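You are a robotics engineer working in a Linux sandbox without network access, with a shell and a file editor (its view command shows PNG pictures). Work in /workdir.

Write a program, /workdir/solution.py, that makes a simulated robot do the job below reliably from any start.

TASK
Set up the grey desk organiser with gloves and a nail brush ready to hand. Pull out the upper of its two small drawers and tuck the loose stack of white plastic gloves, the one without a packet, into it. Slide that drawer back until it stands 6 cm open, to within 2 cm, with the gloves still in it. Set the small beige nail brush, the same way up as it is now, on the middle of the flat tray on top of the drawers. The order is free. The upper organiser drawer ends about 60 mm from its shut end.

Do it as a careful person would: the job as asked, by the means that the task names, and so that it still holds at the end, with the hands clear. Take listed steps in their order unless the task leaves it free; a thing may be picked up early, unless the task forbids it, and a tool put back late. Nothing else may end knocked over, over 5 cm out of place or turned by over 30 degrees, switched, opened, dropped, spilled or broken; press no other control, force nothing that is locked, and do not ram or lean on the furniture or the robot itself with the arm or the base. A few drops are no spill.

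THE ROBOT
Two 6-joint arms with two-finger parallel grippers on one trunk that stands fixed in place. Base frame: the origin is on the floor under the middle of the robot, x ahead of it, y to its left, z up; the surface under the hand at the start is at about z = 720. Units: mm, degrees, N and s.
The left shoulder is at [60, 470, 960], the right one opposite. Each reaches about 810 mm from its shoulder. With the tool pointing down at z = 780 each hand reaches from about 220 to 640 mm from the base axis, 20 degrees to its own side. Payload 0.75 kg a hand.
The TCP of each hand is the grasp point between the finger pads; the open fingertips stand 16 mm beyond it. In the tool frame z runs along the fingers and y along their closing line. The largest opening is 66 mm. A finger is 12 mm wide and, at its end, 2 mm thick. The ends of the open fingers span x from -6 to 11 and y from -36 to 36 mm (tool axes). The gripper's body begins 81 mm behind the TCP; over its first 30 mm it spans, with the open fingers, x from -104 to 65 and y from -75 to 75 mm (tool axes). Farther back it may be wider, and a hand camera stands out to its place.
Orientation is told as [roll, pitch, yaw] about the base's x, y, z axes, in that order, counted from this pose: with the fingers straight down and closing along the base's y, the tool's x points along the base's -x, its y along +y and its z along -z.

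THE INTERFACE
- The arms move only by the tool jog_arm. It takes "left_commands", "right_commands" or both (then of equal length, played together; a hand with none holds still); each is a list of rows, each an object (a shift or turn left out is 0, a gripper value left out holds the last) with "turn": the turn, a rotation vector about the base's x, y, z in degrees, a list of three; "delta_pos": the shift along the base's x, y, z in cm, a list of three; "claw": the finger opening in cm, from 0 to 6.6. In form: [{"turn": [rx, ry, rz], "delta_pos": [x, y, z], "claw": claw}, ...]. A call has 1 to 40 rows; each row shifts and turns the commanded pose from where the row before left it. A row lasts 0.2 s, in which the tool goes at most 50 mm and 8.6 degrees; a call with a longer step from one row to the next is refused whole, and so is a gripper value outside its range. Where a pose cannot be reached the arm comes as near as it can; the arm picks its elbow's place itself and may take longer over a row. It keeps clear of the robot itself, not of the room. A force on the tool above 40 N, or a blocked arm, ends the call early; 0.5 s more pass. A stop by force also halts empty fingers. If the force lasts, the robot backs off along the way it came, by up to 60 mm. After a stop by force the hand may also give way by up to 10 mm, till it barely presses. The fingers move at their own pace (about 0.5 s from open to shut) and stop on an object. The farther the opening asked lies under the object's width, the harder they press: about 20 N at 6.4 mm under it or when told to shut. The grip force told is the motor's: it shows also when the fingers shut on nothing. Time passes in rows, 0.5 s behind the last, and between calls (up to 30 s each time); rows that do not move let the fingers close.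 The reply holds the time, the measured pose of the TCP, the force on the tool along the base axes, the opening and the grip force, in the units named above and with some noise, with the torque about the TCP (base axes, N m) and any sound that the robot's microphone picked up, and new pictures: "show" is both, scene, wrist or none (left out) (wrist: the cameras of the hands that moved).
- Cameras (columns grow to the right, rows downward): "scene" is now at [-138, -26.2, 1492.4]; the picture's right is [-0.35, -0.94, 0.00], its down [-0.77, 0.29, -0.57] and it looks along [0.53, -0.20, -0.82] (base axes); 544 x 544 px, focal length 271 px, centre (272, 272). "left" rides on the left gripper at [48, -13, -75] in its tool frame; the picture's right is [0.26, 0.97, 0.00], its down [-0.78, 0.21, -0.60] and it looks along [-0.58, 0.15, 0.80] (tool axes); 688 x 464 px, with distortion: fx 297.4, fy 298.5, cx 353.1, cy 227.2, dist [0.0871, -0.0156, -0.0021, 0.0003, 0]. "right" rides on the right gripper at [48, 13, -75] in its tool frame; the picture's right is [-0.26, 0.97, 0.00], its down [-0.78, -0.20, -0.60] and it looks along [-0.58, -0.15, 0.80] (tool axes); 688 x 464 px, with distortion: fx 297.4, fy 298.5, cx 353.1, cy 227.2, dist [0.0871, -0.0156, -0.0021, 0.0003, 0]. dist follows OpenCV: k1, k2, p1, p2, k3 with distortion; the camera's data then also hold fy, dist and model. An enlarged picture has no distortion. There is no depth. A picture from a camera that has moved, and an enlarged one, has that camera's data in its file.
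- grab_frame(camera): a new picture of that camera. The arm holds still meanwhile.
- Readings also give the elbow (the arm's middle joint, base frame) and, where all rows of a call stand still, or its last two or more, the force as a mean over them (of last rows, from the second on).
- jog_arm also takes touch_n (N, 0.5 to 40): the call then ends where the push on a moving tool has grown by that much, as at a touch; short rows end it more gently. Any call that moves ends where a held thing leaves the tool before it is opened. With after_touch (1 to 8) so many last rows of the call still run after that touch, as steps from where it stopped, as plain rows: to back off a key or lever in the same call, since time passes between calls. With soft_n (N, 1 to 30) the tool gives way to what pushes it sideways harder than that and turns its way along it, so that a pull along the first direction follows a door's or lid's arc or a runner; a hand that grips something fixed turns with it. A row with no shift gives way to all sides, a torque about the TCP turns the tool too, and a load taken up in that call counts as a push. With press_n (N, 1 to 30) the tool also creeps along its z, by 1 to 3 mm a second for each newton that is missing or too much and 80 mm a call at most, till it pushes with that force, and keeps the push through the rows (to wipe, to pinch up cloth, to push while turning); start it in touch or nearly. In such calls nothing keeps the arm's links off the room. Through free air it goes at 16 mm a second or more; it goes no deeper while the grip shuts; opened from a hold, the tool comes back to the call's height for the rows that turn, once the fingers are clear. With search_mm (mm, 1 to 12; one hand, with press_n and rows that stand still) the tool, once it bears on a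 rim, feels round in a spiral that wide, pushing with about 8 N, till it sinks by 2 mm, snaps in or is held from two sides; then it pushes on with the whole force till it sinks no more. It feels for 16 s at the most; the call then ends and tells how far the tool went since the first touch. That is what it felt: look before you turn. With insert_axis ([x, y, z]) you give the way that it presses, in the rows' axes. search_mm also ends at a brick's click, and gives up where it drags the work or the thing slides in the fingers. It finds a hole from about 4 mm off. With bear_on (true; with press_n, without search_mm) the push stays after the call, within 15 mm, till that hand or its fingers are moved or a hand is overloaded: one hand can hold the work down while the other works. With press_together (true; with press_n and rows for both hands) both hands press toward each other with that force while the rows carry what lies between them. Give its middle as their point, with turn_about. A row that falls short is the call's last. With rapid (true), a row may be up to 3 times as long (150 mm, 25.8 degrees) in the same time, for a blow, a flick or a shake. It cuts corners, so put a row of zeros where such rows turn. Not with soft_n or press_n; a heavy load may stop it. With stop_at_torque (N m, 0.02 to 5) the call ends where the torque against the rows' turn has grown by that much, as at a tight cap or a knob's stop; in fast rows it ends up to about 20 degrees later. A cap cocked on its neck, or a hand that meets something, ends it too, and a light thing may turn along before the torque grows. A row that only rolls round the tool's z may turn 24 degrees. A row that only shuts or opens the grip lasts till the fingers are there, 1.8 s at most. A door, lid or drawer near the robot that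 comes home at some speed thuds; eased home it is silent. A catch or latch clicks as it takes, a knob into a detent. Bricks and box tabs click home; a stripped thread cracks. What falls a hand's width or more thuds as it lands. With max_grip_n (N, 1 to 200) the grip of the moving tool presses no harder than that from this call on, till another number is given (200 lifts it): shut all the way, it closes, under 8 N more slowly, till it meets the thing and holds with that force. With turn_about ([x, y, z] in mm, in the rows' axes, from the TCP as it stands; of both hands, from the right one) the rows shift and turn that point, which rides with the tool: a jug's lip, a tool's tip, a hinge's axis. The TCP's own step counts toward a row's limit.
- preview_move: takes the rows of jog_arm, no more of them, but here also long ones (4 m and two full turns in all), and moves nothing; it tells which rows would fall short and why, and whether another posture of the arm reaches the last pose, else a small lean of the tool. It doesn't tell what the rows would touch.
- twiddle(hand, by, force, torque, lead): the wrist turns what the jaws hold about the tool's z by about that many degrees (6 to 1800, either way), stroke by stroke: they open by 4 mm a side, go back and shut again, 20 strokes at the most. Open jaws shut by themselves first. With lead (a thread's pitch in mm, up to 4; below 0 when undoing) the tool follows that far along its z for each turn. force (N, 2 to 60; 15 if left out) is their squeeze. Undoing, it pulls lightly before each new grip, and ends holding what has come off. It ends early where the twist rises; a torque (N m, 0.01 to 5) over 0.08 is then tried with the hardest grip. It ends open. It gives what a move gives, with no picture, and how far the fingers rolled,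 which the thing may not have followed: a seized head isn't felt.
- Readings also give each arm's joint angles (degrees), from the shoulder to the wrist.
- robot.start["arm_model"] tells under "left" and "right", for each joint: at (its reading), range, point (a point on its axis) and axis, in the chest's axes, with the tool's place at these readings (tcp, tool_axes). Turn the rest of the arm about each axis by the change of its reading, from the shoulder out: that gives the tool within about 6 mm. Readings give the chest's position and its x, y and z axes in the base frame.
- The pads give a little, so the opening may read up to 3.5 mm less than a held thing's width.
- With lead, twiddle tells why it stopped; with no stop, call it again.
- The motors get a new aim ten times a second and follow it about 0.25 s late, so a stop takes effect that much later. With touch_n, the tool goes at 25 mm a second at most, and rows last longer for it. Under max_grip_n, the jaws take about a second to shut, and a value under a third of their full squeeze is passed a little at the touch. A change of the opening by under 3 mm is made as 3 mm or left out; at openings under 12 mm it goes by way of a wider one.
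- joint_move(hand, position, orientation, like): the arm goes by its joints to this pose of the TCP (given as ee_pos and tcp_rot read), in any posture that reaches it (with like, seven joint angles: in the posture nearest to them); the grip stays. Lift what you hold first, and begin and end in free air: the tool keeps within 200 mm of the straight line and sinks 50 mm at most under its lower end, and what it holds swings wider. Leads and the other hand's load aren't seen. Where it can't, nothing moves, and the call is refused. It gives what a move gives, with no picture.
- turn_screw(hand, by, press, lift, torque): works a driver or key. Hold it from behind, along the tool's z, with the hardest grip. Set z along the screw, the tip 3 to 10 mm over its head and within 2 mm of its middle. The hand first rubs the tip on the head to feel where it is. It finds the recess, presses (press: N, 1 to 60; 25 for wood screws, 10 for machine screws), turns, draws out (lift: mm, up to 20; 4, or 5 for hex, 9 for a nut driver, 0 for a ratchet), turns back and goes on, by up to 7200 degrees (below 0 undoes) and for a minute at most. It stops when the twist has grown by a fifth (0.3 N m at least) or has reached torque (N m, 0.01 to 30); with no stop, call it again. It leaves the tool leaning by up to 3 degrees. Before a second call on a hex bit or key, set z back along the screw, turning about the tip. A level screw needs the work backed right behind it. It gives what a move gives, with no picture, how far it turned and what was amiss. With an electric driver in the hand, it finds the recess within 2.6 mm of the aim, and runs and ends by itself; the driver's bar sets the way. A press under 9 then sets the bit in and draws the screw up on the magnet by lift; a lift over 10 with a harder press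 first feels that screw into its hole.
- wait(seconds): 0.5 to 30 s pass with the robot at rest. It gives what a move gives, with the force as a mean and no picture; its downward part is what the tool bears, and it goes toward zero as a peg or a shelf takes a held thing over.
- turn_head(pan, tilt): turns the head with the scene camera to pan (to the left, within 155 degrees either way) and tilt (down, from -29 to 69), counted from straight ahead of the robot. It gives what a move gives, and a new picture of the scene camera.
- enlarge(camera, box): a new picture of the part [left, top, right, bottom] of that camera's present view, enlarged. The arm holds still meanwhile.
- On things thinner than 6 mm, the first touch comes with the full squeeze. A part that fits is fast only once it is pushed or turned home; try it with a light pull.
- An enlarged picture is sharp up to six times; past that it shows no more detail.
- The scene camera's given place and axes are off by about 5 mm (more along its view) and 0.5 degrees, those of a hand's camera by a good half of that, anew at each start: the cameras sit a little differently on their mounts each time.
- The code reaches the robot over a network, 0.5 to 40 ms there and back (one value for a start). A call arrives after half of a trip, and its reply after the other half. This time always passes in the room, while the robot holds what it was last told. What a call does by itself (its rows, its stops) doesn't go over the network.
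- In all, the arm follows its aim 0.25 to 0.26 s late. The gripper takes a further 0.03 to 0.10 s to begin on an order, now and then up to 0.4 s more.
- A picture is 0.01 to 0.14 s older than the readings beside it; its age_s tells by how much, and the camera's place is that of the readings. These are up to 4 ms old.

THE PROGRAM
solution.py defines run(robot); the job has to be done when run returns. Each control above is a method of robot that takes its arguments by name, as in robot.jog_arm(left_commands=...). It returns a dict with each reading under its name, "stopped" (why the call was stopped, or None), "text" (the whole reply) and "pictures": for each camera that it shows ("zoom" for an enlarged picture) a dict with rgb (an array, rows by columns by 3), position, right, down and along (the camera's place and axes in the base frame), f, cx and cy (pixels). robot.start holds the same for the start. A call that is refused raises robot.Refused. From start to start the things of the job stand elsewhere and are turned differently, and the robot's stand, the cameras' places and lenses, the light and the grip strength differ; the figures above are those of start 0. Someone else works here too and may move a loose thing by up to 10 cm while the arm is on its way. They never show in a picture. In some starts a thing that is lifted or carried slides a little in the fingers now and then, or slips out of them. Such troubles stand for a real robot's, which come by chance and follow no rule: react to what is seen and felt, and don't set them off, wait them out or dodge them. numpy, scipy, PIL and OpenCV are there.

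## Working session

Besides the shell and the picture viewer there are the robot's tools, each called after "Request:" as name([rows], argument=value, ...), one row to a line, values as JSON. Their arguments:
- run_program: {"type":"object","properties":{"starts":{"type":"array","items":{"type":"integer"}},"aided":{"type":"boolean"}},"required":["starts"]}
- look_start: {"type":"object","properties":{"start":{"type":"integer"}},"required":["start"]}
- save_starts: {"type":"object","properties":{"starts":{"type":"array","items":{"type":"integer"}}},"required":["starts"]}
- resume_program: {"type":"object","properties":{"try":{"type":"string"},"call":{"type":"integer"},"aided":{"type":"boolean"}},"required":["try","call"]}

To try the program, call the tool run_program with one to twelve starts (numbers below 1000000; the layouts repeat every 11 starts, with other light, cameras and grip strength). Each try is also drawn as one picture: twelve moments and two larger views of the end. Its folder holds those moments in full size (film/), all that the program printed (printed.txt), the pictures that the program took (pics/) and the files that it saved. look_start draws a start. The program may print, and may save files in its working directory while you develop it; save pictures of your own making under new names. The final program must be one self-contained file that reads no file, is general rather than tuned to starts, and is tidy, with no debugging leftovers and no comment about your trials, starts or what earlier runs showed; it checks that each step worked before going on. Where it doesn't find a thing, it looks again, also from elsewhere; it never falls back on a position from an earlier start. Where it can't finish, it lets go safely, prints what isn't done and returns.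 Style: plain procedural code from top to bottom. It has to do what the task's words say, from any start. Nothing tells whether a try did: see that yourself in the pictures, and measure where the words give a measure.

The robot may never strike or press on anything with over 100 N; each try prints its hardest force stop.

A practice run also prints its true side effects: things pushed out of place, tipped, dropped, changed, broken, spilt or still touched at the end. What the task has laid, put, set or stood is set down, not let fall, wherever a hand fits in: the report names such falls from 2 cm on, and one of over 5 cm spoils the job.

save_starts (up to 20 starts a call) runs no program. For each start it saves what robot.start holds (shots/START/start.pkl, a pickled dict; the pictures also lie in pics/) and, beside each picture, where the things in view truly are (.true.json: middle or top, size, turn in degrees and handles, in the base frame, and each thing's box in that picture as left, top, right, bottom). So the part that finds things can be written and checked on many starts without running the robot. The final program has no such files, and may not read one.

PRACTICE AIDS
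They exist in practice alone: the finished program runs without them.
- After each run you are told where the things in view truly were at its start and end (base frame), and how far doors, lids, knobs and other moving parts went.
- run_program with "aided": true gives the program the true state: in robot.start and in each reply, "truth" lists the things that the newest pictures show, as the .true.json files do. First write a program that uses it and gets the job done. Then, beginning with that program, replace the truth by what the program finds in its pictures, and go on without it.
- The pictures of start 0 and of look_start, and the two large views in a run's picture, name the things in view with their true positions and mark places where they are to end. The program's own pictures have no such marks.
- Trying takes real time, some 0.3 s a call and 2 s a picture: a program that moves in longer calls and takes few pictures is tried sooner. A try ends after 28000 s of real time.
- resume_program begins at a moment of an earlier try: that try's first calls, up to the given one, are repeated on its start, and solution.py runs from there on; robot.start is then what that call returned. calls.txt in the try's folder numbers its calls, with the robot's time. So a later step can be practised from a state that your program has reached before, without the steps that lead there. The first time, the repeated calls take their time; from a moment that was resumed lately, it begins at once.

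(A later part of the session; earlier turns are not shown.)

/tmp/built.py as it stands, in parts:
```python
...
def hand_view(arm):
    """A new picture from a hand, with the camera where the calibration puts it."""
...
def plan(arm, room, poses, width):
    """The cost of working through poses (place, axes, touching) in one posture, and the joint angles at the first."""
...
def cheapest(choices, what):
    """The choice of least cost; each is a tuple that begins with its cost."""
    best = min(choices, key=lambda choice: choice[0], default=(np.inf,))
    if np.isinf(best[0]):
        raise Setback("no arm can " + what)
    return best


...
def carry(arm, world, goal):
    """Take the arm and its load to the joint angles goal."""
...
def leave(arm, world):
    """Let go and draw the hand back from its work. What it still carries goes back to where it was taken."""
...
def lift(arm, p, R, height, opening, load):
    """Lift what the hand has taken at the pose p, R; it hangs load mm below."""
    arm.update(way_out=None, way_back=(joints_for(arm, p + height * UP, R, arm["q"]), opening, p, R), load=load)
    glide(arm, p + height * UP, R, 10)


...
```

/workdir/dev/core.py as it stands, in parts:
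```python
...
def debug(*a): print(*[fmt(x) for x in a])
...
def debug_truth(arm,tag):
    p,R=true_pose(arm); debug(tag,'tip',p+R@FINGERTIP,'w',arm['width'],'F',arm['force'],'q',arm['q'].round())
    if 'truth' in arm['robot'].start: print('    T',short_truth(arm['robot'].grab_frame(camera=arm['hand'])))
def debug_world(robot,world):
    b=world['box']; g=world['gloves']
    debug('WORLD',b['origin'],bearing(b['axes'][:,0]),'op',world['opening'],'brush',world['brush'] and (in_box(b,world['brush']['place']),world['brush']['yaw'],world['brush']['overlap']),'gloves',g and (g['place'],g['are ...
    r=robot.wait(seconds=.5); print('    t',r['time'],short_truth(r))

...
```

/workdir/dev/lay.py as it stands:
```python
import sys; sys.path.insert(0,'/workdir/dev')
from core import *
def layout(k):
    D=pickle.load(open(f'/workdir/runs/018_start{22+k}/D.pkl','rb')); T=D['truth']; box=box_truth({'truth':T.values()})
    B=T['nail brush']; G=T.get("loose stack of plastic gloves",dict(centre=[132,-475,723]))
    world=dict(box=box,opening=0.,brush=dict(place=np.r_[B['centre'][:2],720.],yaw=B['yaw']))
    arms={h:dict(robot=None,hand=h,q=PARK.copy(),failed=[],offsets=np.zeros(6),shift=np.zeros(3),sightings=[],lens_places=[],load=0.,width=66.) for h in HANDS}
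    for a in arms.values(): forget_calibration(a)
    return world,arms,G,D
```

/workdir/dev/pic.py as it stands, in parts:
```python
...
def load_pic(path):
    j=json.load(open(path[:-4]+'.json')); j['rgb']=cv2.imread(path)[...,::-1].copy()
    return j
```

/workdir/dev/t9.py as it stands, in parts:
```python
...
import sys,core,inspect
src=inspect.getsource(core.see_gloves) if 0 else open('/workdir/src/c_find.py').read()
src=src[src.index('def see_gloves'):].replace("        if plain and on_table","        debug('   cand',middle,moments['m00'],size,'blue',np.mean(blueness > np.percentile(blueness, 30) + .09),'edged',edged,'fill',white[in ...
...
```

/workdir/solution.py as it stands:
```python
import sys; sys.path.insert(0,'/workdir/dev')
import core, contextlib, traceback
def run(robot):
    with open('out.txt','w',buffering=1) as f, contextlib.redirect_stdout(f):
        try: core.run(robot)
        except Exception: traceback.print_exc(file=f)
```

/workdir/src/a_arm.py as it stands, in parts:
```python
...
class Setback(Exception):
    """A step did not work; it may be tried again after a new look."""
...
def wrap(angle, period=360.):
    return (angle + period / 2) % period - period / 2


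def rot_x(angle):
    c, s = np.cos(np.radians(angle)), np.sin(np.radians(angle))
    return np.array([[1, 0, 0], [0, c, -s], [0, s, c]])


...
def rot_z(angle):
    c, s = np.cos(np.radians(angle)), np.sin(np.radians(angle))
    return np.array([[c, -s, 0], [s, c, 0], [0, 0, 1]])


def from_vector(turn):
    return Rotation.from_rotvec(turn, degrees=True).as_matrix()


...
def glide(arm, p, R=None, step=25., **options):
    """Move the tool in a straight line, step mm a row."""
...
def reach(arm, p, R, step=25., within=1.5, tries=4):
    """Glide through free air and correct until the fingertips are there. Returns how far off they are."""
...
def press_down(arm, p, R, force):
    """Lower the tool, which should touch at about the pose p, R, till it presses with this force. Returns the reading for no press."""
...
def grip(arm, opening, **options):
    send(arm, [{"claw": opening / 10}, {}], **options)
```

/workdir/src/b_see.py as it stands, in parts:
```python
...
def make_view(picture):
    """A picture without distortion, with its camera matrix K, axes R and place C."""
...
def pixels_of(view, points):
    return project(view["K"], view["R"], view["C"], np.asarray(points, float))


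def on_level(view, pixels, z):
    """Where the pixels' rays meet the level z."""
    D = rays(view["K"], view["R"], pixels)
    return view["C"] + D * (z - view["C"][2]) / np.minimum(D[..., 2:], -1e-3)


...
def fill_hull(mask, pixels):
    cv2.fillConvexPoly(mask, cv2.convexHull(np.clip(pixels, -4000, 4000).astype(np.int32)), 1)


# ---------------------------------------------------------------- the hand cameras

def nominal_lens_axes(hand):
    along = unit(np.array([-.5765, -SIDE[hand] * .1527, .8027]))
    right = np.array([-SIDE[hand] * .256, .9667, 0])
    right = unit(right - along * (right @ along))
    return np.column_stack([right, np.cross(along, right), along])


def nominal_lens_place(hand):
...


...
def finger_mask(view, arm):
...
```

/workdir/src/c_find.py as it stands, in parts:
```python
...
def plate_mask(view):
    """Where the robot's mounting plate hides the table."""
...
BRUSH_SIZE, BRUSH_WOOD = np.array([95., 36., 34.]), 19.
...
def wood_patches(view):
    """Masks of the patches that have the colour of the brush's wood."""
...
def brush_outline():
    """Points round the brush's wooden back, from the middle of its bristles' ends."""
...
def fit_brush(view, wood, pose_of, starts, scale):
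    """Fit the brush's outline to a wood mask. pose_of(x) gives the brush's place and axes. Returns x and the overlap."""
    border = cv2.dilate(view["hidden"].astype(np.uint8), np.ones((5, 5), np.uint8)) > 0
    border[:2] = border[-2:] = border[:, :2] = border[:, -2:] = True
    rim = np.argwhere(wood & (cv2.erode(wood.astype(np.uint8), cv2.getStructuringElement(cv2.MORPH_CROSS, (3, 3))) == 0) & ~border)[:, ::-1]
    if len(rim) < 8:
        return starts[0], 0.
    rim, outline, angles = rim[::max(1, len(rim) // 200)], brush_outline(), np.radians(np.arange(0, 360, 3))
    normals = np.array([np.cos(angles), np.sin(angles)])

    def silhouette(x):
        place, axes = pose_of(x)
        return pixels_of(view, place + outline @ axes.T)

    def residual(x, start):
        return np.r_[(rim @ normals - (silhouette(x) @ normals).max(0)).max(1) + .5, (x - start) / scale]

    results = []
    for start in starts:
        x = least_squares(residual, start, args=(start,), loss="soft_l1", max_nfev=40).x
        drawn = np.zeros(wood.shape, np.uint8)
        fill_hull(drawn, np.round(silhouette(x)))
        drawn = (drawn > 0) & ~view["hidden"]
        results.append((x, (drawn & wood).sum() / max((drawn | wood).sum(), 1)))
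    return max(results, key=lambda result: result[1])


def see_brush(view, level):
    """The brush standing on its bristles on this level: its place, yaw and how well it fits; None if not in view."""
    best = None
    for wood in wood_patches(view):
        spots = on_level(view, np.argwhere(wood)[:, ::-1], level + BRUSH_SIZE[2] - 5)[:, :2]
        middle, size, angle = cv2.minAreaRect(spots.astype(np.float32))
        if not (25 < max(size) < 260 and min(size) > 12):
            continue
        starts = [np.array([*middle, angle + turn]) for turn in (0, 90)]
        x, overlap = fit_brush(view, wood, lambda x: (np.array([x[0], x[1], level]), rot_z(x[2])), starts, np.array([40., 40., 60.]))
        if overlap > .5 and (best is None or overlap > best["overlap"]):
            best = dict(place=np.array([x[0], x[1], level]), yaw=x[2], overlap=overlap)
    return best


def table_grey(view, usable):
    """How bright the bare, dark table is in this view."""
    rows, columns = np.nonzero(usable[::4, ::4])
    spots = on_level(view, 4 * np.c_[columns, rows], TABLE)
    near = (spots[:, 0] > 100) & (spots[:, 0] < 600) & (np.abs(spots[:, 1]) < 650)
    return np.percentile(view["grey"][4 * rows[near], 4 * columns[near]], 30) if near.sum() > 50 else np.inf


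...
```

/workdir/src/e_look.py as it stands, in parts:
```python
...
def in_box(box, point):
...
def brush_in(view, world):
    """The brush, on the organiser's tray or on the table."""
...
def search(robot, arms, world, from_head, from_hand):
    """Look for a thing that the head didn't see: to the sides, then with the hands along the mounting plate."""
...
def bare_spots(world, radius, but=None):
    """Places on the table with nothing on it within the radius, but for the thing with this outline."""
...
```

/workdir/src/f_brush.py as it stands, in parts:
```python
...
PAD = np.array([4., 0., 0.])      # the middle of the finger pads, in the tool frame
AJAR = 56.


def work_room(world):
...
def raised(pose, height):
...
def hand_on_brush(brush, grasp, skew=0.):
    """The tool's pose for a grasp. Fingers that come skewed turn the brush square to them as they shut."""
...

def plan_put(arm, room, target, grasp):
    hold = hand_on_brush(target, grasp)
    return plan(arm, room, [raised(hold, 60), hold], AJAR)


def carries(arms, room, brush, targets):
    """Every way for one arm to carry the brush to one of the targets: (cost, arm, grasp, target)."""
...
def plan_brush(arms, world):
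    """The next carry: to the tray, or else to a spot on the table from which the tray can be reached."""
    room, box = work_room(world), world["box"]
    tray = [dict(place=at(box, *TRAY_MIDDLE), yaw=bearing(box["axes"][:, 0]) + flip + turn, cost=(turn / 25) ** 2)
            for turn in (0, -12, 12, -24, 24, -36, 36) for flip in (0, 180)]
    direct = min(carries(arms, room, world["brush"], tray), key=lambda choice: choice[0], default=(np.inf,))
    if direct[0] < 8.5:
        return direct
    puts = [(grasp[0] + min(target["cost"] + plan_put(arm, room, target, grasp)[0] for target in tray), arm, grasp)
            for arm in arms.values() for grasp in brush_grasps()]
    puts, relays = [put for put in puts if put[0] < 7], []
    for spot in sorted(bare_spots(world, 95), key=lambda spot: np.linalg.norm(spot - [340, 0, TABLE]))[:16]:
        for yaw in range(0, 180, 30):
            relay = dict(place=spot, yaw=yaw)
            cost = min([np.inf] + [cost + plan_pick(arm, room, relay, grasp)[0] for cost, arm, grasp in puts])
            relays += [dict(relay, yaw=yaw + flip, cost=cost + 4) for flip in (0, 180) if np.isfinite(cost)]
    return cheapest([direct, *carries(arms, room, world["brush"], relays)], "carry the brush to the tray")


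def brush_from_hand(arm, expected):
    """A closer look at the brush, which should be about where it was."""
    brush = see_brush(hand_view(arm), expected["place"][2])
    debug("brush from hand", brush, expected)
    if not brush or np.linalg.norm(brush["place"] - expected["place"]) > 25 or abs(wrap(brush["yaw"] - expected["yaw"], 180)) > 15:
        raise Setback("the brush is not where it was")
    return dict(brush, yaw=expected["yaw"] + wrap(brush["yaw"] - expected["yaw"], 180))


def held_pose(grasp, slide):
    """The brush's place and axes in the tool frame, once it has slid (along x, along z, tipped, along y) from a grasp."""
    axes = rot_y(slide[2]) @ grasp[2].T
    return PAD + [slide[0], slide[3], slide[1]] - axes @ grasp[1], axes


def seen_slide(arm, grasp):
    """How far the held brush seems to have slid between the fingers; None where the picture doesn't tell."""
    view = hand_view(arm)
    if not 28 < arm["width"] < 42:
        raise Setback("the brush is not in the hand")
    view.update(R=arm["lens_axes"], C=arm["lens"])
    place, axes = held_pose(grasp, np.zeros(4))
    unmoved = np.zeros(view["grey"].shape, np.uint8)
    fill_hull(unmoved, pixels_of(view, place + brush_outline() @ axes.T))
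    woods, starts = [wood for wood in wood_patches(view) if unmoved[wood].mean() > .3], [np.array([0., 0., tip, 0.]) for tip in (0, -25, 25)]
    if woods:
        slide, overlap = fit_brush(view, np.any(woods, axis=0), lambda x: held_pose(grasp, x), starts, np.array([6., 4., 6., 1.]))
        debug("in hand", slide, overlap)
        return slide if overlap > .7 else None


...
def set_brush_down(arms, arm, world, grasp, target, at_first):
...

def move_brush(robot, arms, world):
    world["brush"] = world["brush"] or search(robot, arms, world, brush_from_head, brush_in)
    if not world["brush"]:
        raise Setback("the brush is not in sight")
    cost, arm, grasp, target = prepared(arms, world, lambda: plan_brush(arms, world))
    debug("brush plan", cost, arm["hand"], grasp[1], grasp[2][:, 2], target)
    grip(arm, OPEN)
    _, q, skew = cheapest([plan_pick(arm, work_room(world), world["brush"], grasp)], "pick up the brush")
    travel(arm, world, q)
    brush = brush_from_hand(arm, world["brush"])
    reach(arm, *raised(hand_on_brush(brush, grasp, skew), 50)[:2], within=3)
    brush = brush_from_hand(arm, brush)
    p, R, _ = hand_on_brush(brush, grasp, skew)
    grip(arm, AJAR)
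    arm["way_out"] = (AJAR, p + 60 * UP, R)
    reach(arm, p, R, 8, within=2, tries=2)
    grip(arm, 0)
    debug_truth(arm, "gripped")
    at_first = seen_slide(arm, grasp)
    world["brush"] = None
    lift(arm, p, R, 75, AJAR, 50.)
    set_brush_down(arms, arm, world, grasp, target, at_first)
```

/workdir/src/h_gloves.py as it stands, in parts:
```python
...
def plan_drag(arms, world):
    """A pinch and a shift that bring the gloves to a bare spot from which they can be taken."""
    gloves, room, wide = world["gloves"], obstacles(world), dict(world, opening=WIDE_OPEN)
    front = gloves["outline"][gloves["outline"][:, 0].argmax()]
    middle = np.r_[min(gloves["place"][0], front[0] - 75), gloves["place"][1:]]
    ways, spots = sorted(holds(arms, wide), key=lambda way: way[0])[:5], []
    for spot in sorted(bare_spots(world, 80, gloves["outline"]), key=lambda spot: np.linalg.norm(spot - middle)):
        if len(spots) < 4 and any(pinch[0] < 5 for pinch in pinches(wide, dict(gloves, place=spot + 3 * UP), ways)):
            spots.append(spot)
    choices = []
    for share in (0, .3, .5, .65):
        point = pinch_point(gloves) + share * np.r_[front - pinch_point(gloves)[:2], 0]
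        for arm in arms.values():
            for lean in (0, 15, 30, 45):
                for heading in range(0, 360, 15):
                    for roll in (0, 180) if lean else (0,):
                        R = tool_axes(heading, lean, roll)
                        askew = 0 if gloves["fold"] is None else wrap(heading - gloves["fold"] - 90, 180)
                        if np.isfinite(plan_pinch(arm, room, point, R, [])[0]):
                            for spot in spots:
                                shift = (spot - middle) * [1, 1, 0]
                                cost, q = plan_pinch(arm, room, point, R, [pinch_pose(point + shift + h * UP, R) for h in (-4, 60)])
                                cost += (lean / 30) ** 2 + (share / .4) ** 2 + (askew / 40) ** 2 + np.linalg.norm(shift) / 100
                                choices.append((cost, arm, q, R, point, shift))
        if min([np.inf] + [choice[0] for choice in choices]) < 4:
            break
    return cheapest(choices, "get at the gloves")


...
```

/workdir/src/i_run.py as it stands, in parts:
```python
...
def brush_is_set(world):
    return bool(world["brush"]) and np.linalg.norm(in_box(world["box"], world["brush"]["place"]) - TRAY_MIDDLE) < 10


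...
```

View /tmp/m.png

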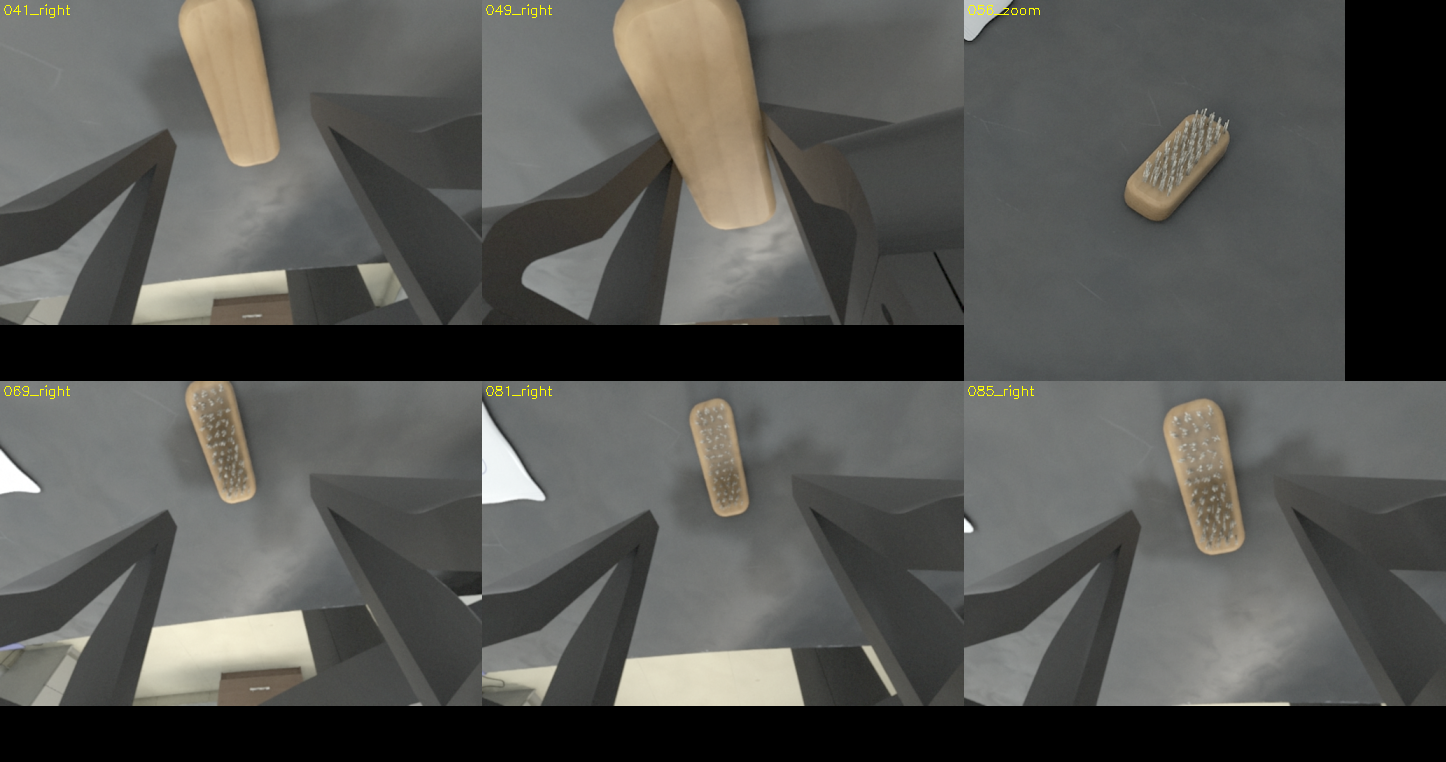

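```bash
cd /workdir; cat dev/pic.py; python - <<'E'
p='src/c_find.py'; s=open(p).read()
a=s.index('def see_brush'); b=s.index('def table_grey')
s=s[:a]+'''def brush_frame(place, yaw, roll):
    """The place and axes of a brush that lies at this place: on its bristles (roll 0), its side (90) or its back (180)."""
    axes = rot_z(yaw) @ rot_x(roll)
    return place + np.abs(axes[2]) @ BRUSH_SIZE / 2 * UP - BRUSH_SIZE[2] / 2 * axes[:, 2], axes


def bristle_evidence(view, wood, place, axes):
    """How much more speckled the picture is where this brush would show bristles than where it would show bare wood."""
    block = place + np.array([(x, y, z) for x in (-39, 39) for y in (-12, 12) for z in (0, BRUSH_SIZE[2] - BRUSH_WOOD)]) @ axes.T
    bristles, back = drawn_hull(view, pixels_of(view, block)), drawn_hull(view, pixels_of(view, place + brush_outline() @ axes.T))
    if (view["C"] - place) @ axes[:, 2] > BRUSH_SIZE[2] - BRUSH_WOOD:
        bristles &= ~back
    width = 1 + 2 * int(np.ceil(1.5 * view["K"][0, 0] / np.linalg.norm(view["C"] - place)))
    blue = np.log(cv2.GaussianBlur(view["rgb"][..., 2].astype(np.float32), (0, 0), .7) + 8)
    specks = cv2.morphologyEx(blue, cv2.MORPH_TOPHAT, np.ones((width + 2, width + 2), np.uint8)) > .18
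    specks = cv2.morphologyEx(specks.astype(np.uint8), cv2.MORPH_CLOSE, np.ones((2 * width + 1, 2 * width + 1), np.uint8)) > 0
    bare = cv2.erode((wood & ~bristles).astype(np.uint8), np.ones((width, width), np.uint8)) > 0
    debug_specks(specks, bristles, bare)
    return ((specks & bristles).sum() - .3 * bristles.sum() - (specks & bare).sum()) / wood.sum()


def see_brush(view, level):
    """The brush as it lies on this level: its place, yaw, roll and how well it fits; None if not in view."""
    found = []
    for patch in wood_patches(view):
        wood = drawn_hull(view, np.argwhere(patch)[:, ::-1])
        spots = on_level(view, np.argwhere(wood)[:, ::-1], level + BRUSH_SIZE[2] - 10)[:, :2]
        middle, size, angle = cv2.minAreaRect(spots.astype(np.float32))
        if not (25 < max(size) < 260 and min(size) > 12):
            continue
        for roll in (0, 90, 180):
            for flip in (0, 180) if roll == 90 else (0,):
                starts = [np.array([*middle, angle + turn + flip]) for turn in (0, 90)]
                x, overlap = fit_brush(view, wood, lambda x: brush_frame(np.r_[x[:2], level], x[2], roll), starts, np.array([40., 40., 60.]))
                place = np.r_[x[:2], level]
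                evidence = bristle_evidence(view, wood, *brush_frame(place, x[2], roll))
                debug_roll(roll, flip, x, overlap, evidence)
                if overlap > .5:
                    found.append(dict(place=place, yaw=x[2], roll=roll, fit=overlap + evidence))
    return max(found, key=lambda brush: brush["fit"], default=None)


'''+s[b:]
s=s.replace('''        drawn = np.zeros(wood.shape, np.uint8)
        fill_hull(drawn, np.round(silhouette(x)))
        drawn = (drawn > 0) & ~view["hidden"]
''','''        drawn = drawn_hull(view, silhouette(x))
''')
open(p,'w').write(s)
p='src/b_see.py'; s=open(p).read()
s=s.replace('''

# ---------------------------------------------------------------- the hand cameras''','''

def drawn_hull(view, pixels):
    """The mask of what the view shows within the hull of these pixels."""
    mask = np.zeros(view["grey"].shape, np.uint8)
    fill_hull(mask, np.round(pixels))
    return (mask > 0) & ~view["hidden"]


# ---------------------------------------------------------------- the hand cameras''')
open(p,'w').write(s)
p='dev/core.py'; s=open(p).read()
s+='def debug_specks(*a): pass\ndef debug_roll(*a): pass\n'
s=s.replace("world['brush']['overlap']","world['brush']['roll'],world['brush']['fit']")
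open(p,'w').write(s)
E
cat > dev/t11.py <<'E'
"""brush attitude on given pictures"""
from pic import *
import sys,core
R=[];S=[]
core.debug_roll=lambda *a: R.append(a)
core.debug_specks=lambda *a: S.append(a)
level=float(sys.argv[1]); tiles=[]
for f in sys.argv[2:]:
    v=make_view(load_pic(f)); hand='left' if 'left' in f else 'right' if 'right' in f else None
    if hand: v['hidden']=finger_mask(v,dict(width=66.,lens=nominal_lens_place(hand),lens_axes=nominal_lens_axes(hand)))
    R.clear();S.clear(); b=see_brush(v,level)
    print(f.split('/')[-3],f.split('/')[-1],b and b['roll'],' '.join('%d/%d: %.2f%+.2f'%(r[0],r[1],r[3],r[4]) for r in R[:8] if r[3]>.4))
    if b:
        k=int(np.argmax([r[3]+r[4] if r[3]>.5 else -9 for r in R])); sp,br,ba=S[k]
        im=(255*(v['rgb'][...,::-1]/255.)**.6).astype(np.uint8).copy(); o=im.copy(); im[sp]=(0,0,255)
        cv2.drawContours(im,cv2.findContours(br.astype(np.uint8),cv2.RETR_LIST,cv2.CHAIN_APPROX_NONE)[0],-1,(0,255,0),1)
        c=pixels_of(v,b['place']+17*UP); h=int(70*v['K'][0,0]/np.linalg.norm(v['C']-b['place']))
        tiles.append(np.vstack([cv2.resize(cv2.getRectSubPix(i,(2*h,2*h),tuple(c)),(200,200)) for i in (o,im)]))
while len(tiles)%8: tiles.append(tiles[0]*0)
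cv2.imwrite('/tmp/m.png',np.vstack([np.hstack(tiles[i:i+8]) for i in range(0,len(tiles),8)]))
E
cd dev; time python t11.py 720 ../runs/039_start105/pics/{009_zoom,038_right,041_right,056_zoom,059_zoom,069_right,081_right,085_right}.png
```

```text
from lay import *
import json
def load_pic(path):
    j=json.load(open(path[:-4]+'.json')); j['rgb']=cv2.imread(path)[...,::-1].copy()
    return j
039_start105 009_zoom.png 0 0/0: 0.97-0.01 90/0: 0.71-0.16 90/180: 0.70-0.10 180/0: 0.97-0.19
039_start105 038_right.png 0 0/0: 0.96+0.00 90/0: 0.62-0.12 90/180: 0.61-0.09 180/0: 0.86-0.18 0/0: 0.48-0.08 90/0: 0.54-0.03 90/180: 0.53-0.14 180/0: 0.43-0.07
039_start105 041_right.png 0 0/0: 0.96+0.00 90/0: 0.53-0.11 90/180: 0.55-0.09 180/0: 0.76-0.16 0/0: 0.83-0.13 90/0: 0.80-0.16 90/180: 0.79-0.04 180/0: 0.68-0.05
039_start105 056_zoom.png 180 0/0: 0.94-0.56 90/0: 0.73-0.47 90/180: 0.75-0.46 180/0: 0.98+0.35
039_start105 059_zoom.png 180 0/0: 0.95-0.53 90/0: 0.74-0.32 90/180: 0.72-0.60 180/0: 0.97+0.35
039_start105 069_right.png 180 0/0: 0.93-0.75 90/0: 0.70-0.47 90/180: 0.69-0.45 180/0: 0.98+0.38 0/0: 0.41-0.07 90/0: 0.48-0.12 90/180: 0.48-0.12
039_start105 081_right.png 180 0/0: 0.92-0.62 90/0: 0.66-0.46 90/180: 0.66-0.59 180/0: 0.95+0.31
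039_start105 085_right.png 180 0/0: 0.87-0.65 90/0: 0.64-0.25 90/180: 0.65-0.74 180/0: 0.94+0.37
real	0m5.654s
user	0m4.312s
sys	0m0.287s
```

View /tmp/m.png

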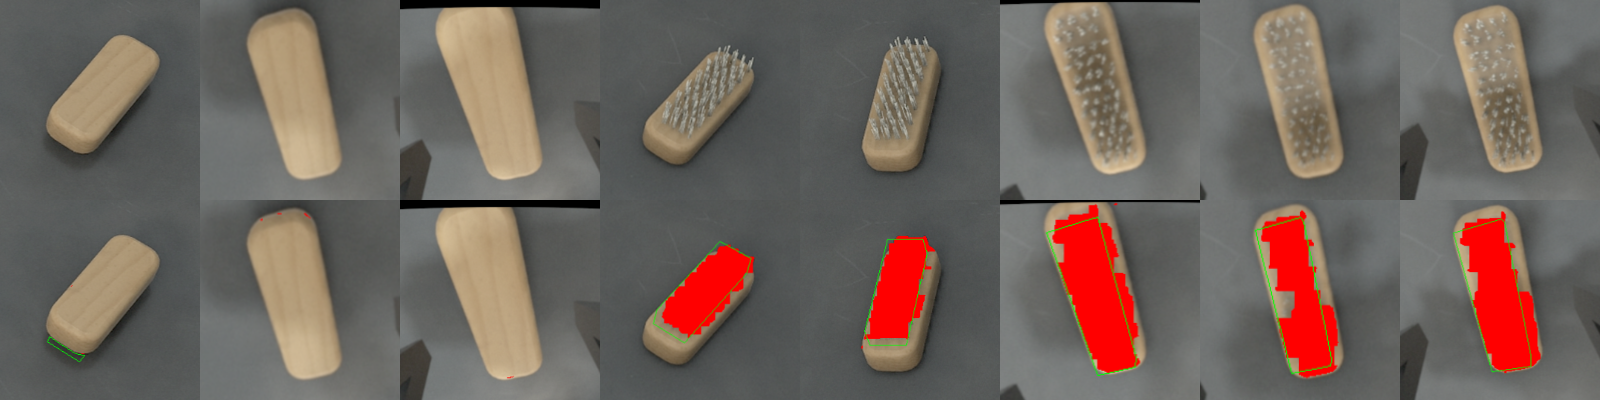

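```bash
cd /workdir; python - <<'E'
p='src/f_brush.py'; s=open(p).read()
s=s.replace('''AJAR = 56.
''','''AJAR, TIPPED = 56., 58.
''')
s=s.replace('''def plan_put(arm, room, target, grasp):
    hold = hand_on_brush(target, grasp)
    return plan(arm, room, [raised(hold, 60), hold], AJAR)
''','''def tipping_poses(target, grasp):
    """The tool's poses with the held brush tipped onto its left long edge, and drawn back from there."""
    p, R, _ = hand_on_brush(target, grasp)
    along, left, _ = rot_z(target["yaw"]).T
    edge, turn = target["place"] + BRUSH_SIZE[1] / 2 * left, from_vector(-TIPPED * along)
    return [(edge + turn @ (p - edge) + shift, turn @ R, True) for shift in (3 * UP, 3 * UP + 45 * left, 60 * UP + 45 * left)]


def plan_put(arm, room, target, grasp):
    poses = tipping_poses(target, grasp) if target.get("tipped") else [hand_on_brush(target, grasp)]
    return plan(arm, room, [raised(poses[0], 60)] + poses, 42 if target.get("tipped") else AJAR)
''')
s=s.replace('''    """The next carry: to the tray, or else to a spot on the table from which the tray can be reached."""
    room, box = work_room(world), world["box"]
''','''    """The next carry: to the tray, or to a bare spot from which the tray can be reached or where a fallen brush is rolled over."""
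    room, box = work_room(world), world["box"]
    spots = sorted(bare_spots(world, 95), key=lambda spot: np.linalg.norm(spot - [340, 0, TABLE]))[:16]
    if world["brush"]["roll"]:
        rolls = [dict(place=spot, yaw=yaw, tipped=True, cost=0.) for spot in spots[::2] for yaw in range(0, 360, 30)]
        return cheapest(carries(arms, room, world["brush"], rolls), "roll the brush over")
''')
s=s.replace('''    for spot in sorted(bare_spots(world, 95), key=lambda spot: np.linalg.norm(spot - [340, 0, TABLE]))[:16]:
''','''    for spot in spots:
''')
s=s.replace('''def brush_from_hand(arm, expected):
    """A closer look at the brush, which should be about where it was."""
    brush = see_brush(hand_view(arm), expected["place"][2])
    debug("brush from hand", brush, expected)
    if not brush or np.linalg.norm(brush["place"] - expected["place"]) > 25 or abs(wrap(brush["yaw"] - expected["yaw"], 180)) > 15:
        raise Setback("the brush is not where it was")
    return dict(brush, yaw=expected["yaw"] + wrap(brush["yaw"] - expected["yaw"], 180))
''','''def brush_from_hand(arm, expected):
    """A closer look at the brush, which should lie about as it did."""
    brush = see_brush(hand_view(arm), expected["place"][2])
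    debug("brush from hand", brush, expected)
    turn = brush and wrap(brush["yaw"] - expected["yaw"], 360 if brush["roll"] == 90 else 180)
    if not brush or brush["roll"] != expected["roll"] or np.linalg.norm(brush["place"] - expected["place"]) > 25 or abs(turn) > 15:
        raise Setback("the brush does not lie as it did")
    return dict(brush, yaw=expected["yaw"] + turn)
''')
s=s.replace('''def move_brush(''','''def roll_brush_over(arm, world, grasp, target):
    """Tip the brush past its balance on the table, and draw the fingers off it so that it settles a quarter turn on."""
    carry(arm, world, cheapest([plan_put(arm, work_room(world), target, grasp)], "roll the brush over")[1])
    (p, R, _), drawn_back, clear = tipping_poses(target, grasp)
    reach(arm, p + 32 * UP, R, 12, within=2.5)
    arm["way_out"] = (42, *clear[:2])
    press_down(arm, p - 3 * UP, R, 3.5)
    debug_truth(arm, "tipped")
    grip(arm, 42)
    debug_truth(arm, "opened")
    glide(arm, *drawn_back[:2], 4)
    debug_truth(arm, "rolled")
    leave(arm, world)


def move_brush(''')
s=s.replace('''    at_first = seen_slide(arm, grasp)
    world["brush"] = None
    lift(arm, p, R, 75, AJAR, 50.)
    set_brush_down(arms, arm, world, grasp, target, at_first)
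''','''    at_first = seen_slide(arm, grasp)
    world["brush"] = None
    lift(arm, p, R, 75, AJAR, 50.)
    if brush["roll"]:
        roll_brush_over(arm, world, grasp, target)
    else:
        set_brush_down(arms, arm, world, grasp, target, at_first)
''')
s=s.replace('''    unmoved = np.zeros(view["grey"].shape, np.uint8)
    fill_hull(unmoved, pixels_of(view, place + brush_outline() @ axes.T))
''','''    unmoved = drawn_hull(view, pixels_of(view, place + brush_outline() @ axes.T))
''')
s=s.replace('if not 28 < arm["width"] < 42:','if not 24 < arm["width"] < 42:')
open(p,'w').write(s)
p='src/i_run.py'; s=open(p).read()
s=s.replace('''    return bool(world["brush"]) and np.linalg.norm(in_box(world["box"], world["brush"]["place"]) - TRAY_MIDDLE) < 10
''','''    brush = world["brush"]
    return bool(brush) and brush["roll"] == 0 and np.linalg.norm(in_box(world["box"], brush["place"]) - TRAY_MIDDLE) < 10
''')
open(p,'w').write(s)
E
cat > dev/stub_brush.py <<'E'
import sys; sys.path.insert(0,'/workdir/dev')
import core, contextlib, traceback
core.gloves_are_in=core.drawer_is_set=lambda world: True
def run(robot):
    with open('out.txt','w',buffering=1) as f, contextlib.redirect_stdout(f):
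        try: core.run(robot)
        except Exception: traceback.print_exc(file=f)
E
cp dev/stub_brush.py solution.py
```

```text
(no output)
```

Request:
resume_program(try="039_start105", call=44, aided=true)

```text
start 105: the program ran to its end; ended at 277 s after 153 calls; force stops 0; side effects: none; picture: runs/040_start105/film.png
truly, at the start (base frame, mm): upper organiser drawer middle [578.0, -525.0, 789.0], slid to 0.0 (shut 0.0, open 145.0); nail brush middle [426.0, -303.0, 737.0], turned 138.0 degrees; top tray of the organiser top [582.0, -528.0, 826.0], turned -135.0 degrees; desk organiser middle [520.0, -590.0, 776.0], turned -135.0 degrees; lower organiser drawer middle [578.0, -525.0, 739.0], slid to 0.0 (shut 0.0, open 145.0)
truly, at the end (base frame, mm): upper organiser drawer middle [578.0, -525.0, 789.0], slid to 0.0 (shut 0.0, open 145.0); loose stack of plastic gloves middle [132.0, -475.0, 723.0], its own corners [[139.0, -388.0, 722.0], [43.0, -479.0, 723.0], [149.0, -571.0, 723.0], [227.0, -465.0, 722.0]], 100% lying open; nail brush middle [580.0, -528.0, 843.0], turned -44.0 degrees; top tray of the organiser top [582.0, -528.0, 826.0], turned -135.0 degrees
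truly, parts that move: upper organiser drawer slides from 0 (shut) to 145 (open) mm: 0 at the start, 0 to 0 on the way, 0 at the end; lower organiser drawer slides from 0 (shut) to 145 (open) mm: 0 at the start, 0 to 0 on the way, 0 at the end
```

```bash
cd /workdir; grep -v "^fit\|^calibrated" runs/040_start105/out.txt | cut -c1-200; ls runs/040_start105/pics | grep png | tr '\n' ' '
```

```text
WORLD [522.,-445.3,720.] -45.06 op 1.00 brush ([-180.4,124.3,0.] 139.55 180 1.33) gloves None False
    t 70.6 upper(0.00) nail ([477,-247,737] 139.00 180)
brush plan 2.96 right [0.,0.,25.] [0.,0.,-1.] {place:[450.,-60.,720.] yaw:180 tipped:True cost:0.00}
brush from hand {place:[482.8,-228.4,720.] yaw:138.11 roll:180 fit:1.30} {place:[482.5,-229.8,720.] yaw:139.55 roll:180 fit:1.33}
brush from hand {place:[480.3,-225.7,720.] yaw:139.61 roll:180 fit:1.32} {place:[482.8,-228.4,720.] yaw:138.11 roll:180 fit:1.30}
gripped tip [479.6,-225.8,729.6] w 35.00 F [0.4,0.2,6.4] q [29.,41.,91.,0.,45.,70.]
    T desk ([520,-590,776] -135.00) upper(0.00) nail ([477,-246,737] 139.00 179)
in hand [-3.3,55.9,-7.7,-11.6] 0.42
level way 12
press 3.16 -0.60
press 1.32 -0.50
press -0.44 0.50
press -1.55 0.50
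press -1.62 0.30
press -2.02 2.90
press -2.21 3.30
press -2.20 3.50
pressed -2.21 6.40
tipped tip [452.3,-75.8,738.9] w 35.00 F [-10.1,-5.5,13.6] q [27.,50.,98.,94.,47.,-52.]
    T upper(0.00) nail ([450,-98,743] 180.00 121)
opened tip [452.2,-74.9,741.2] w 41.90 F [-2.9,-1.,1.6] q [27.,50.,98.,95.,48.,-52.]
    T upper(0.00) nail ([450,-100,743] -180.00 118)
rolled tip [449.1,-122.,743.8] w 41.90 F [9.4,5.,-13.2] q [22.,47.,103.,91.,50.,-54.]
    T desk ([520,-590,776] -135.00) upper(0.00) nail ([449,-117,738] -178.00 90)
WORLD [522.,-445.5,720.] -45.10 op 2.00 brush ([-302.4,204.7,0.] 1.89 90 0.74) gloves None False
    t 155.8 upper(0.00) nail ([449,-117,738] -178.00 90)
brush plan 2.61 right [0.,0.,25.] [0.,0.,-1.] {place:[300.,-260.,720.] yaw:0 tipped:True cost:0.00}
brush from hand {place:[454.1,-99.3,720.] yaw:182.16 roll:90 fit:1.07} {place:[453.5,-86.8,720.] yaw:1.89 roll:90 fit:0.74}
Setback: the brush does not lie as it did
WORLD [522.,-445.4,720.] -45.09 op 2.00 brush ([-291.4,194.7,0.] 182.06 90 1.18) gloves None False
    t 177.2 upper(0.00) nail ([449,-117,738] -178.00 90)
brush plan 3.17 right [0.,0.,25.] [-0.21,0.,-0.98] {place:[300.,-100.,720.] yaw:240 tipped:True cost:0.00}
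brush from hand {place:[454.2,-99.5,720.] yaw:181.38 roll:90 fit:1.04} {place:[454.1,-101.6,720.] yaw:182.06 roll:90 fit:1.18}
brush from hand {place:[454.1,-99.8,720.] yaw:183.20 roll:90 fit:1.15} {place:[454.2,-99.5,720.] yaw:181.38 roll:90 fit:1.04}
gripped tip [460.7,-97.1,731.5] w 32.90 F [-3.9,-5.2,6.2] q [46.,45.,83.,-12.,40.,52.]
    T upper(0.00) nail ([449,-114,738] -178.00 89)
in hand [4.5,3.7,-4.6,12.5] 0.79
level way 14
press 4.17 -0.10
press 3.47 0.00
press 1.29 1.30
press 0.01 -0.20
press -0.79 0.50
press -2.18 0.90
press -2.58 3.30
press -2.68 3.10
pressed -2.98 3.70
tipped tip [318.3,-105.7,738.2] w 32.90 F [-6.3,-5.9,10.5] q [31.,51.,95.,60.,70.,-63.]
    T upper(0.00) nail ([313,-130,742] -120.00 32)
opened tip [317.3,-105.,740.8] w 41.20 F [-5.6,-3.3,4.8] q [31.,51.,95.,61.,70.,-63.]
    T upper(0.00) nail ([314,-130,742] -120.00 28)
rolled tip [355.2,-129.,743.7] w 41.90 F [-12.7,-4.7,6.9] q [26.,53.,89.,55.,75.,-60.]
    T upper(0.00) nail ([326,-137,737] -122.00 0)
WORLD [521.9,-445.4,720.] -45.05 op 2.00 brush ([-364.8,92.9,0.] 56.78 0 0.96) gloves None False
    t 232.6 upper(0.00) nail ([326,-137,737] -122.00 0)
brush plan 0.72 right [0.,0.,25.] [0.,0.,-1.] {place:[586.9,-510.5,826.] yaw:134.95 cost:0.00}
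brush from hand {place:[331.5,-119.8,720.] yaw:57.93 roll:0 fit:0.91} {place:[330.,-121.6,720.] yaw:56.78 roll:0 fit:0.96}
brush from hand {place:[331.8,-119.2,720.] yaw:56.95 roll:0 fit:0.95} {place:[331.5,-119.8,720.] yaw:57.93 roll:0 fit:0.91}
gripped tip [331.8,-119.8,730.4] w 35.00 F [-2.5,-2.7,7.9] q [53.,36.,102.,0.,39.,-3.]
    T upper(0.00) nail ([325,-137,737] -123.00 0)
in hand [-0.9,-1.4,1.2,0.1] 0.98
level way 24
organiser share 57 0.96
organiser share 240 0.99
in hand [-0.73,-0.21,0.46,-0.66] 0.99
press -0.49 -0.50
press -1.72 0.30
press -2.43 -0.20
press -2.74 2.20
press -2.95 3.00
press -2.86 4.70
pressed -3.08 6.20
down tip [586.5,-512.,835.6] w 35.00 F [1.1,-1.8,10.8] q [-6.,38.,73.,-0.,67.,-140.]
    T desk ([520,-590,776] -135.00) upper(0.00) nail ([579,-528,843] -44.00 0)
WORLD [521.8,-445.3,720.] -45.03 op 2.00 brush ([88.5,-1.6,106.] 135.76 0 0.93) gloves None False
    t 276.7 upper(0.00) nail ([580,-528,843] -44.00 0)
Done.
056_scene.png 057_zoom.png 058_zoom.png 065_right.png 069_right.png 073_right.png 076_right.png 080_right.png 085_right.png 088_right.png 093_right.png 095_right.png 112_right.png 115_right.png 117_right.png 123_scene.png 124_zoom.png 125_zoom.png 132_right.png 135_scene.png 136_zoom.png 137_zoom.png 145_right.png 148_right.png 154_right.png 156_right.png 173_right.png 176_right.png 178_right.png 183_scene.png 184_zoom.png 185_zoom.png 191_right.png 195_right.png 199_right.png 201_right.png 205_zoom.png 207_right.png 218_right.png 224_scene.png 225_zoom.png 226_zoom.png 
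```

```bash
cd /workdir/dev; python t11.py 720 ../runs/040_start105/pics/{125_zoom,132_right,137_zoom,145_right,148_right,185_zoom,191_right,195_right}.png
```

```text
040_start105 125_zoom.png 90 0/0: 0.64-0.01 90/0: 0.93-0.19 180/0: 0.65-0.26
040_start105 132_right.png 90 0/0: 0.67+0.00 90/0: 0.87-0.17 90/180: 0.86+0.15 180/0: 0.71-0.24
040_start105 137_zoom.png 90 0/0: 0.64-0.01 90/0: 0.93-0.20 90/180: 0.93+0.25 180/0: 0.65-0.26
040_start105 145_right.png 90 0/0: 0.63+0.00 90/0: 0.88+0.14 90/180: 0.87+0.14 180/0: 0.67-0.18
040_start105 148_right.png 90 0/0: 0.58-0.00 90/0: 0.88-0.17 90/180: 0.89+0.23 180/0: 0.69-0.30
040_start105 185_zoom.png 0 0/0: 0.96+0.00 90/0: 0.83-0.12 90/180: 0.83-0.07 180/0: 0.95-0.20
040_start105 191_right.png 0 0/0: 0.92-0.03 90/0: 0.57-0.08 90/180: 0.58-0.12 180/0: 0.82-0.20
040_start105 195_right.png 0 0/0: 0.94-0.00 90/0: 0.51-0.14 90/180: 0.52-0.13 180/0: 0.73-0.18
```

View /tmp/m.png

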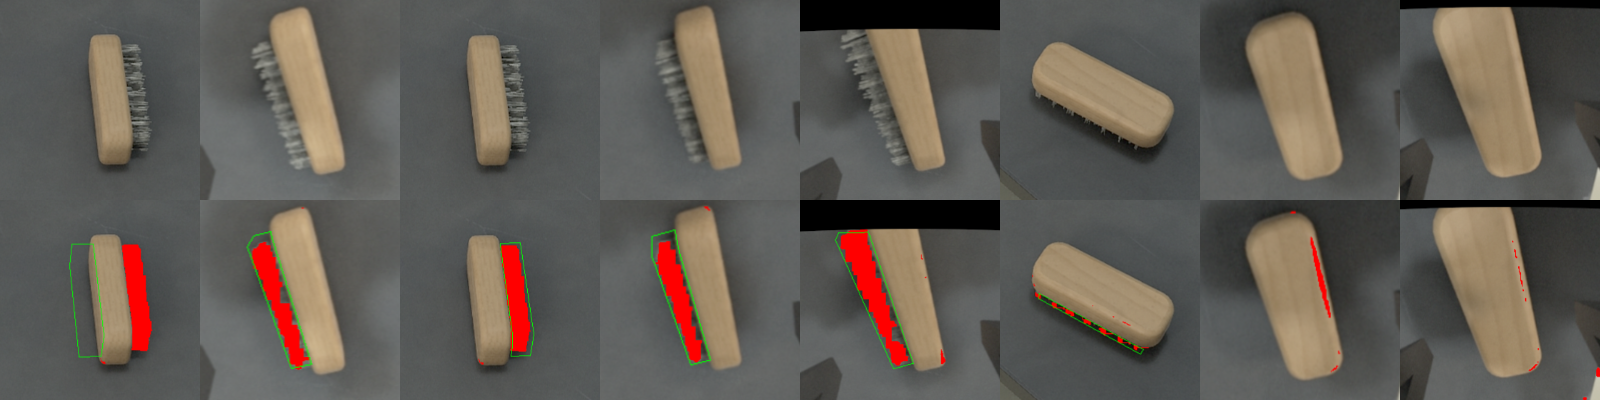

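```bash
cd /workdir; python - <<'E'
p='src/c_find.py'; s=open(p).read()
a=s.index('def brush_frame'); b=s.index('def bristle_evidence')
s=s[:a]+'''def brush_frame(spot, yaw, roll):
    """The place and axes of a brush with its wood over this spot: on its bristles (roll 0), its side (90) or its back (180)."""
    axes, to_wood = rot_z(yaw) @ rot_x(roll), BRUSH_SIZE[2] - BRUSH_WOOD / 2
    return spot + {0: to_wood, 90: BRUSH_SIZE[1] / 2, 180: BRUSH_WOOD / 2}[roll] * UP - to_wood * axes[:, 2], axes


'''+s[b:]
a=s.index('        for roll in (0, 90, 180):'); b=s.index('def table_grey')
s=s[:a]+'''        starts = [np.array([*middle, angle + turn]) for turn in (0, 90)]
        for roll in (0, 90, 180):
            x, overlap = fit_brush(view, wood, lambda x: brush_frame(np.r_[x[:2], level], x[2], roll), starts, np.array([40., 40., 60.]))
            for yaw in (x[2], x[2] + 180)[:1 + (roll == 90)] if overlap > .6 else ():
                place, axes = brush_frame(np.r_[x[:2], level], yaw, roll)
                found.append(dict(place=np.r_[(place + BRUSH_SIZE[2] / 2 * axes[:, 2])[:2], level], yaw=yaw, roll=roll,
                                  fit=overlap + bristle_evidence(view, wood, place, axes)))
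                debug_roll(roll, yaw, x, overlap, found[-1]["fit"] - overlap)
    return max((brush for brush in found if brush["fit"] > .7), key=lambda brush: brush["fit"], default=None)


'''+s[b:]
open(p,'w').write(s)
p='src/f_brush.py'; s=open(p).read()
a=s.index('def brush_from_hand'); b=s.index('def held_pose')
s=s[:a]+'''def brush_from_hand(arm, world, expected):
    """A closer look at the brush, which should lie about as it did. If it lies on another face, the next plan starts from this look."""
    brush = see_brush(hand_view(arm), expected["place"][2])
    debug("brush from hand", brush, expected)
    if not brush or np.linalg.norm(brush["place"] - expected["place"]) > 28:
        raise Setback("the brush is not where it was")
    turn = wrap(brush["yaw"] - expected["yaw"], 360 if brush["roll"] == 90 else 180)
    if brush["roll"] != expected["roll"] or abs(turn) > 15:
        world.update(brush=brush, fresh=True)
        raise Setback("the brush lies otherwise than it seemed")
    return dict(brush, yaw=expected["yaw"] + turn)


'''+s[b:]
s=s.replace('brush_from_hand(arm, world["brush"])','brush_from_hand(arm, world, world["brush"])').replace('brush_from_hand(arm, brush)','brush_from_hand(arm, world, brush)')
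open(p,'w').write(s)
E
sed -i 's/k=int(np.argmax(\[r\[3\]+r\[4\] if r\[3\]>.5 else -9 for r in R\]))/k=int(np.argmax([r[3]+r[4] for r in R]))/' dev/t11.py
cd dev;  python t11.py 720 ../runs/040_start105/pics/{058_zoom,085_right,088_right,125_zoom,132_right,137_zoom,145_right,148_right,185_zoom,191_right,195_right}.png
cat > t12.py <<'E'
"""brush detector regression: every picture in which the brush is known to stand upright"""
from pic import *
import sys,glob,core,re
L={k:layout(k) for k in range(11)}
print(L[0][1])
rows=[]
for d in sys.argv[1:]:
    k=int(re.search(r'start(\d+)',d).group(1))%11; world,B,G,_=L[k]; b0=np.array(B['centre'],float) if 'centre' in B else B['place']
    fs=sorted(glob.glob(d+'/pics/*.png')); 
    early=[f for f in fs if 3<int(f.split('/')[-1][:3])<48 and 'scene' not in f]; late=[f for f in fs if 'zoom' in f][-2:]
    for f in early+late:
        v=make_view(load_pic(f)); hand='left' if 'left' in f else 'right' if 'right' in f else None
        if hand: v['hidden']=finger_mask(v,dict(width=66.,lens=nominal_lens_place(hand),lens_axes=nominal_lens_axes(hand)))
        else: v['hidden']=plate_mask(v)
        b=brush_in(v,world)
        if b:
            off=np.linalg.norm((b['place']-(b0 if f in early else at(world['box'],*TRAY_MIDDLE)))[:2])
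            rows.append((b['roll'],b['fit'],off))
            if b['roll'] or off>60 or b['fit']<.85: print(f[8:],b['roll'],round(b['fit'],2),b['place'].round(),round(off))
print(len(rows))
E
time python t12.py ../runs/037_*
```

```text
040_start105 058_zoom.png 180 0/139: 0.94-0.57 90/131: 0.75-0.39 90/311: 0.75-0.50 180/139: 0.97+0.36
040_start105 085_right.png 180 0/138: 0.89-0.65 180/137: 0.94+0.36
040_start105 088_right.png 180 0/139: 0.87-0.60 180/138: 0.94+0.38
040_start105 125_zoom.png 90 0/1: 0.64-0.01 90/1: 0.93-0.19 90/181: 0.93+0.25 180/1: 0.65-0.26
040_start105 132_right.png 90 0/-5: 0.67+0.00 90/2: 0.87-0.17 90/182: 0.87+0.16 180/0: 0.71-0.24
040_start105 137_zoom.png 90 0/1: 0.64-0.01 90/2: 0.93-0.20 90/182: 0.93+0.25 180/1: 0.65-0.26
040_start105 145_right.png 90 0/5: 0.63+0.00 90/0: 0.87-0.17 90/180: 0.87+0.14 180/5: 0.67-0.18
040_start105 148_right.png 90 90/2: 0.89-0.18 90/182: 0.89+0.23 180/0: 0.69-0.30
040_start105 185_zoom.png 0 0/56: 0.96+0.00 90/59: 0.83-0.12 90/239: 0.83-0.07 180/57: 0.95-0.20
040_start105 191_right.png 0 0/56: 0.92-0.03 180/57: 0.82-0.20
040_start105 195_right.png 0 0/56: 0.94-0.00 180/55: 0.73-0.18
{'left': {'robot': None, 'hand': 'left', 'q': array([  0., -50., 100.,   0., 100., -90.]), 'failed': [], 'offsets': array([0., 0., 0., 0., 0., 0.]), 'shift': array([0., 0., 0.]), 'sightings': [], 'lens_places': [], 'load': 0.0, 'width': 66.0, 'lens': array([ 48. , -12.6, -74.8]), 'lens_axes': array([[ 0.3, -0.8, -0.6],
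       [ 1. ,  0.2,  0.2],
       [-0. , -0.6,  0.8]])}, 'right': {'robot': None, 'hand': 'right', 'q': array([  0., -50., 100.,   0., 100., -90.]), 'failed': [], 'offsets': array([0., 0., 0., 0., 0., 0.]), 'shift': array([0., 0., 0.]), 'sightings': [], 'lens_places': [], 'load': 0.0, 'width': 66.0, 'lens': array([ 48. ,  12.6, -74.8]), 'lens_axes': array([[-0.3, -0.8, -0.6],
       [ 1. , -0.2, -0.2],
       [ 0. , -0.6,  0.8]])}}Traceback (most recent call last):
  File "/workdir/dev/t12.py", line 8, in <module>
    k=int(re.search(r'start(\d+)',d).group(1))%11; world,B,G,_=L[k]; b0=np.array(B['centre'],float) if 'centre' in B else B['place']
                                                                                                                          ~^^^^^^^^^
KeyError: 'place'

real	0m1.156s
user	0m0.989s
sys	0m0.192s
```

```bash
cd /workdir/dev; cat lay.py; sed -i '/^print(L/d; s/world,B,G,_=L\[k\]; b0=.*/world,_,G,B=L[k]; b0=np.array(B["centre"],float) if "centre" in B else world["brush"]["place"]/' t12.py; time python t12.py ../runs/037_*
```

```text
import sys; sys.path.insert(0,'/workdir/dev')
from core import *
def layout(k):
    D=pickle.load(open(f'/workdir/runs/018_start{22+k}/D.pkl','rb')); T=D['truth']; box=box_truth({'truth':T.values()})
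    B=T['nail brush']; G=T.get("loose stack of plastic gloves",dict(centre=[132,-475,723]))
    world=dict(box=box,opening=0.,brush=dict(place=np.r_[B['centre'][:2],720.],yaw=B['yaw']))
    arms={h:dict(robot=None,hand=h,q=PARK.copy(),failed=[],offsets=np.zeros(6),shift=np.zeros(3),sightings=[],lens_places=[],load=0.,width=66.) for h in HANDS}
    for a in arms.values(): forget_calibration(a)
    return world,arms,G,D
037_start117/pics/037_left.png 0 0.75 [576. 253. 720.] 5
037_start120/pics/010_zoom.png 0 0.83 [245.  31. 720.] 13
037_start122/pics/029_left.png 180 0.76 [353. 207. 720.] 17
037_start123/pics/026_right.png 90 0.93 [313.  33. 720.] 76
037_start124/pics/009_zoom.png 0 0.73 [265. 200. 720.] 21
037_start124/pics/018_left.png 0 0.74 [ 808. -801.  720.] 1153
037_start125/pics/029_right.png 0 0.77 [448. -72. 720.] 35
83
real	0m43.775s
user	0m40.561s
sys	0m1.091s
```

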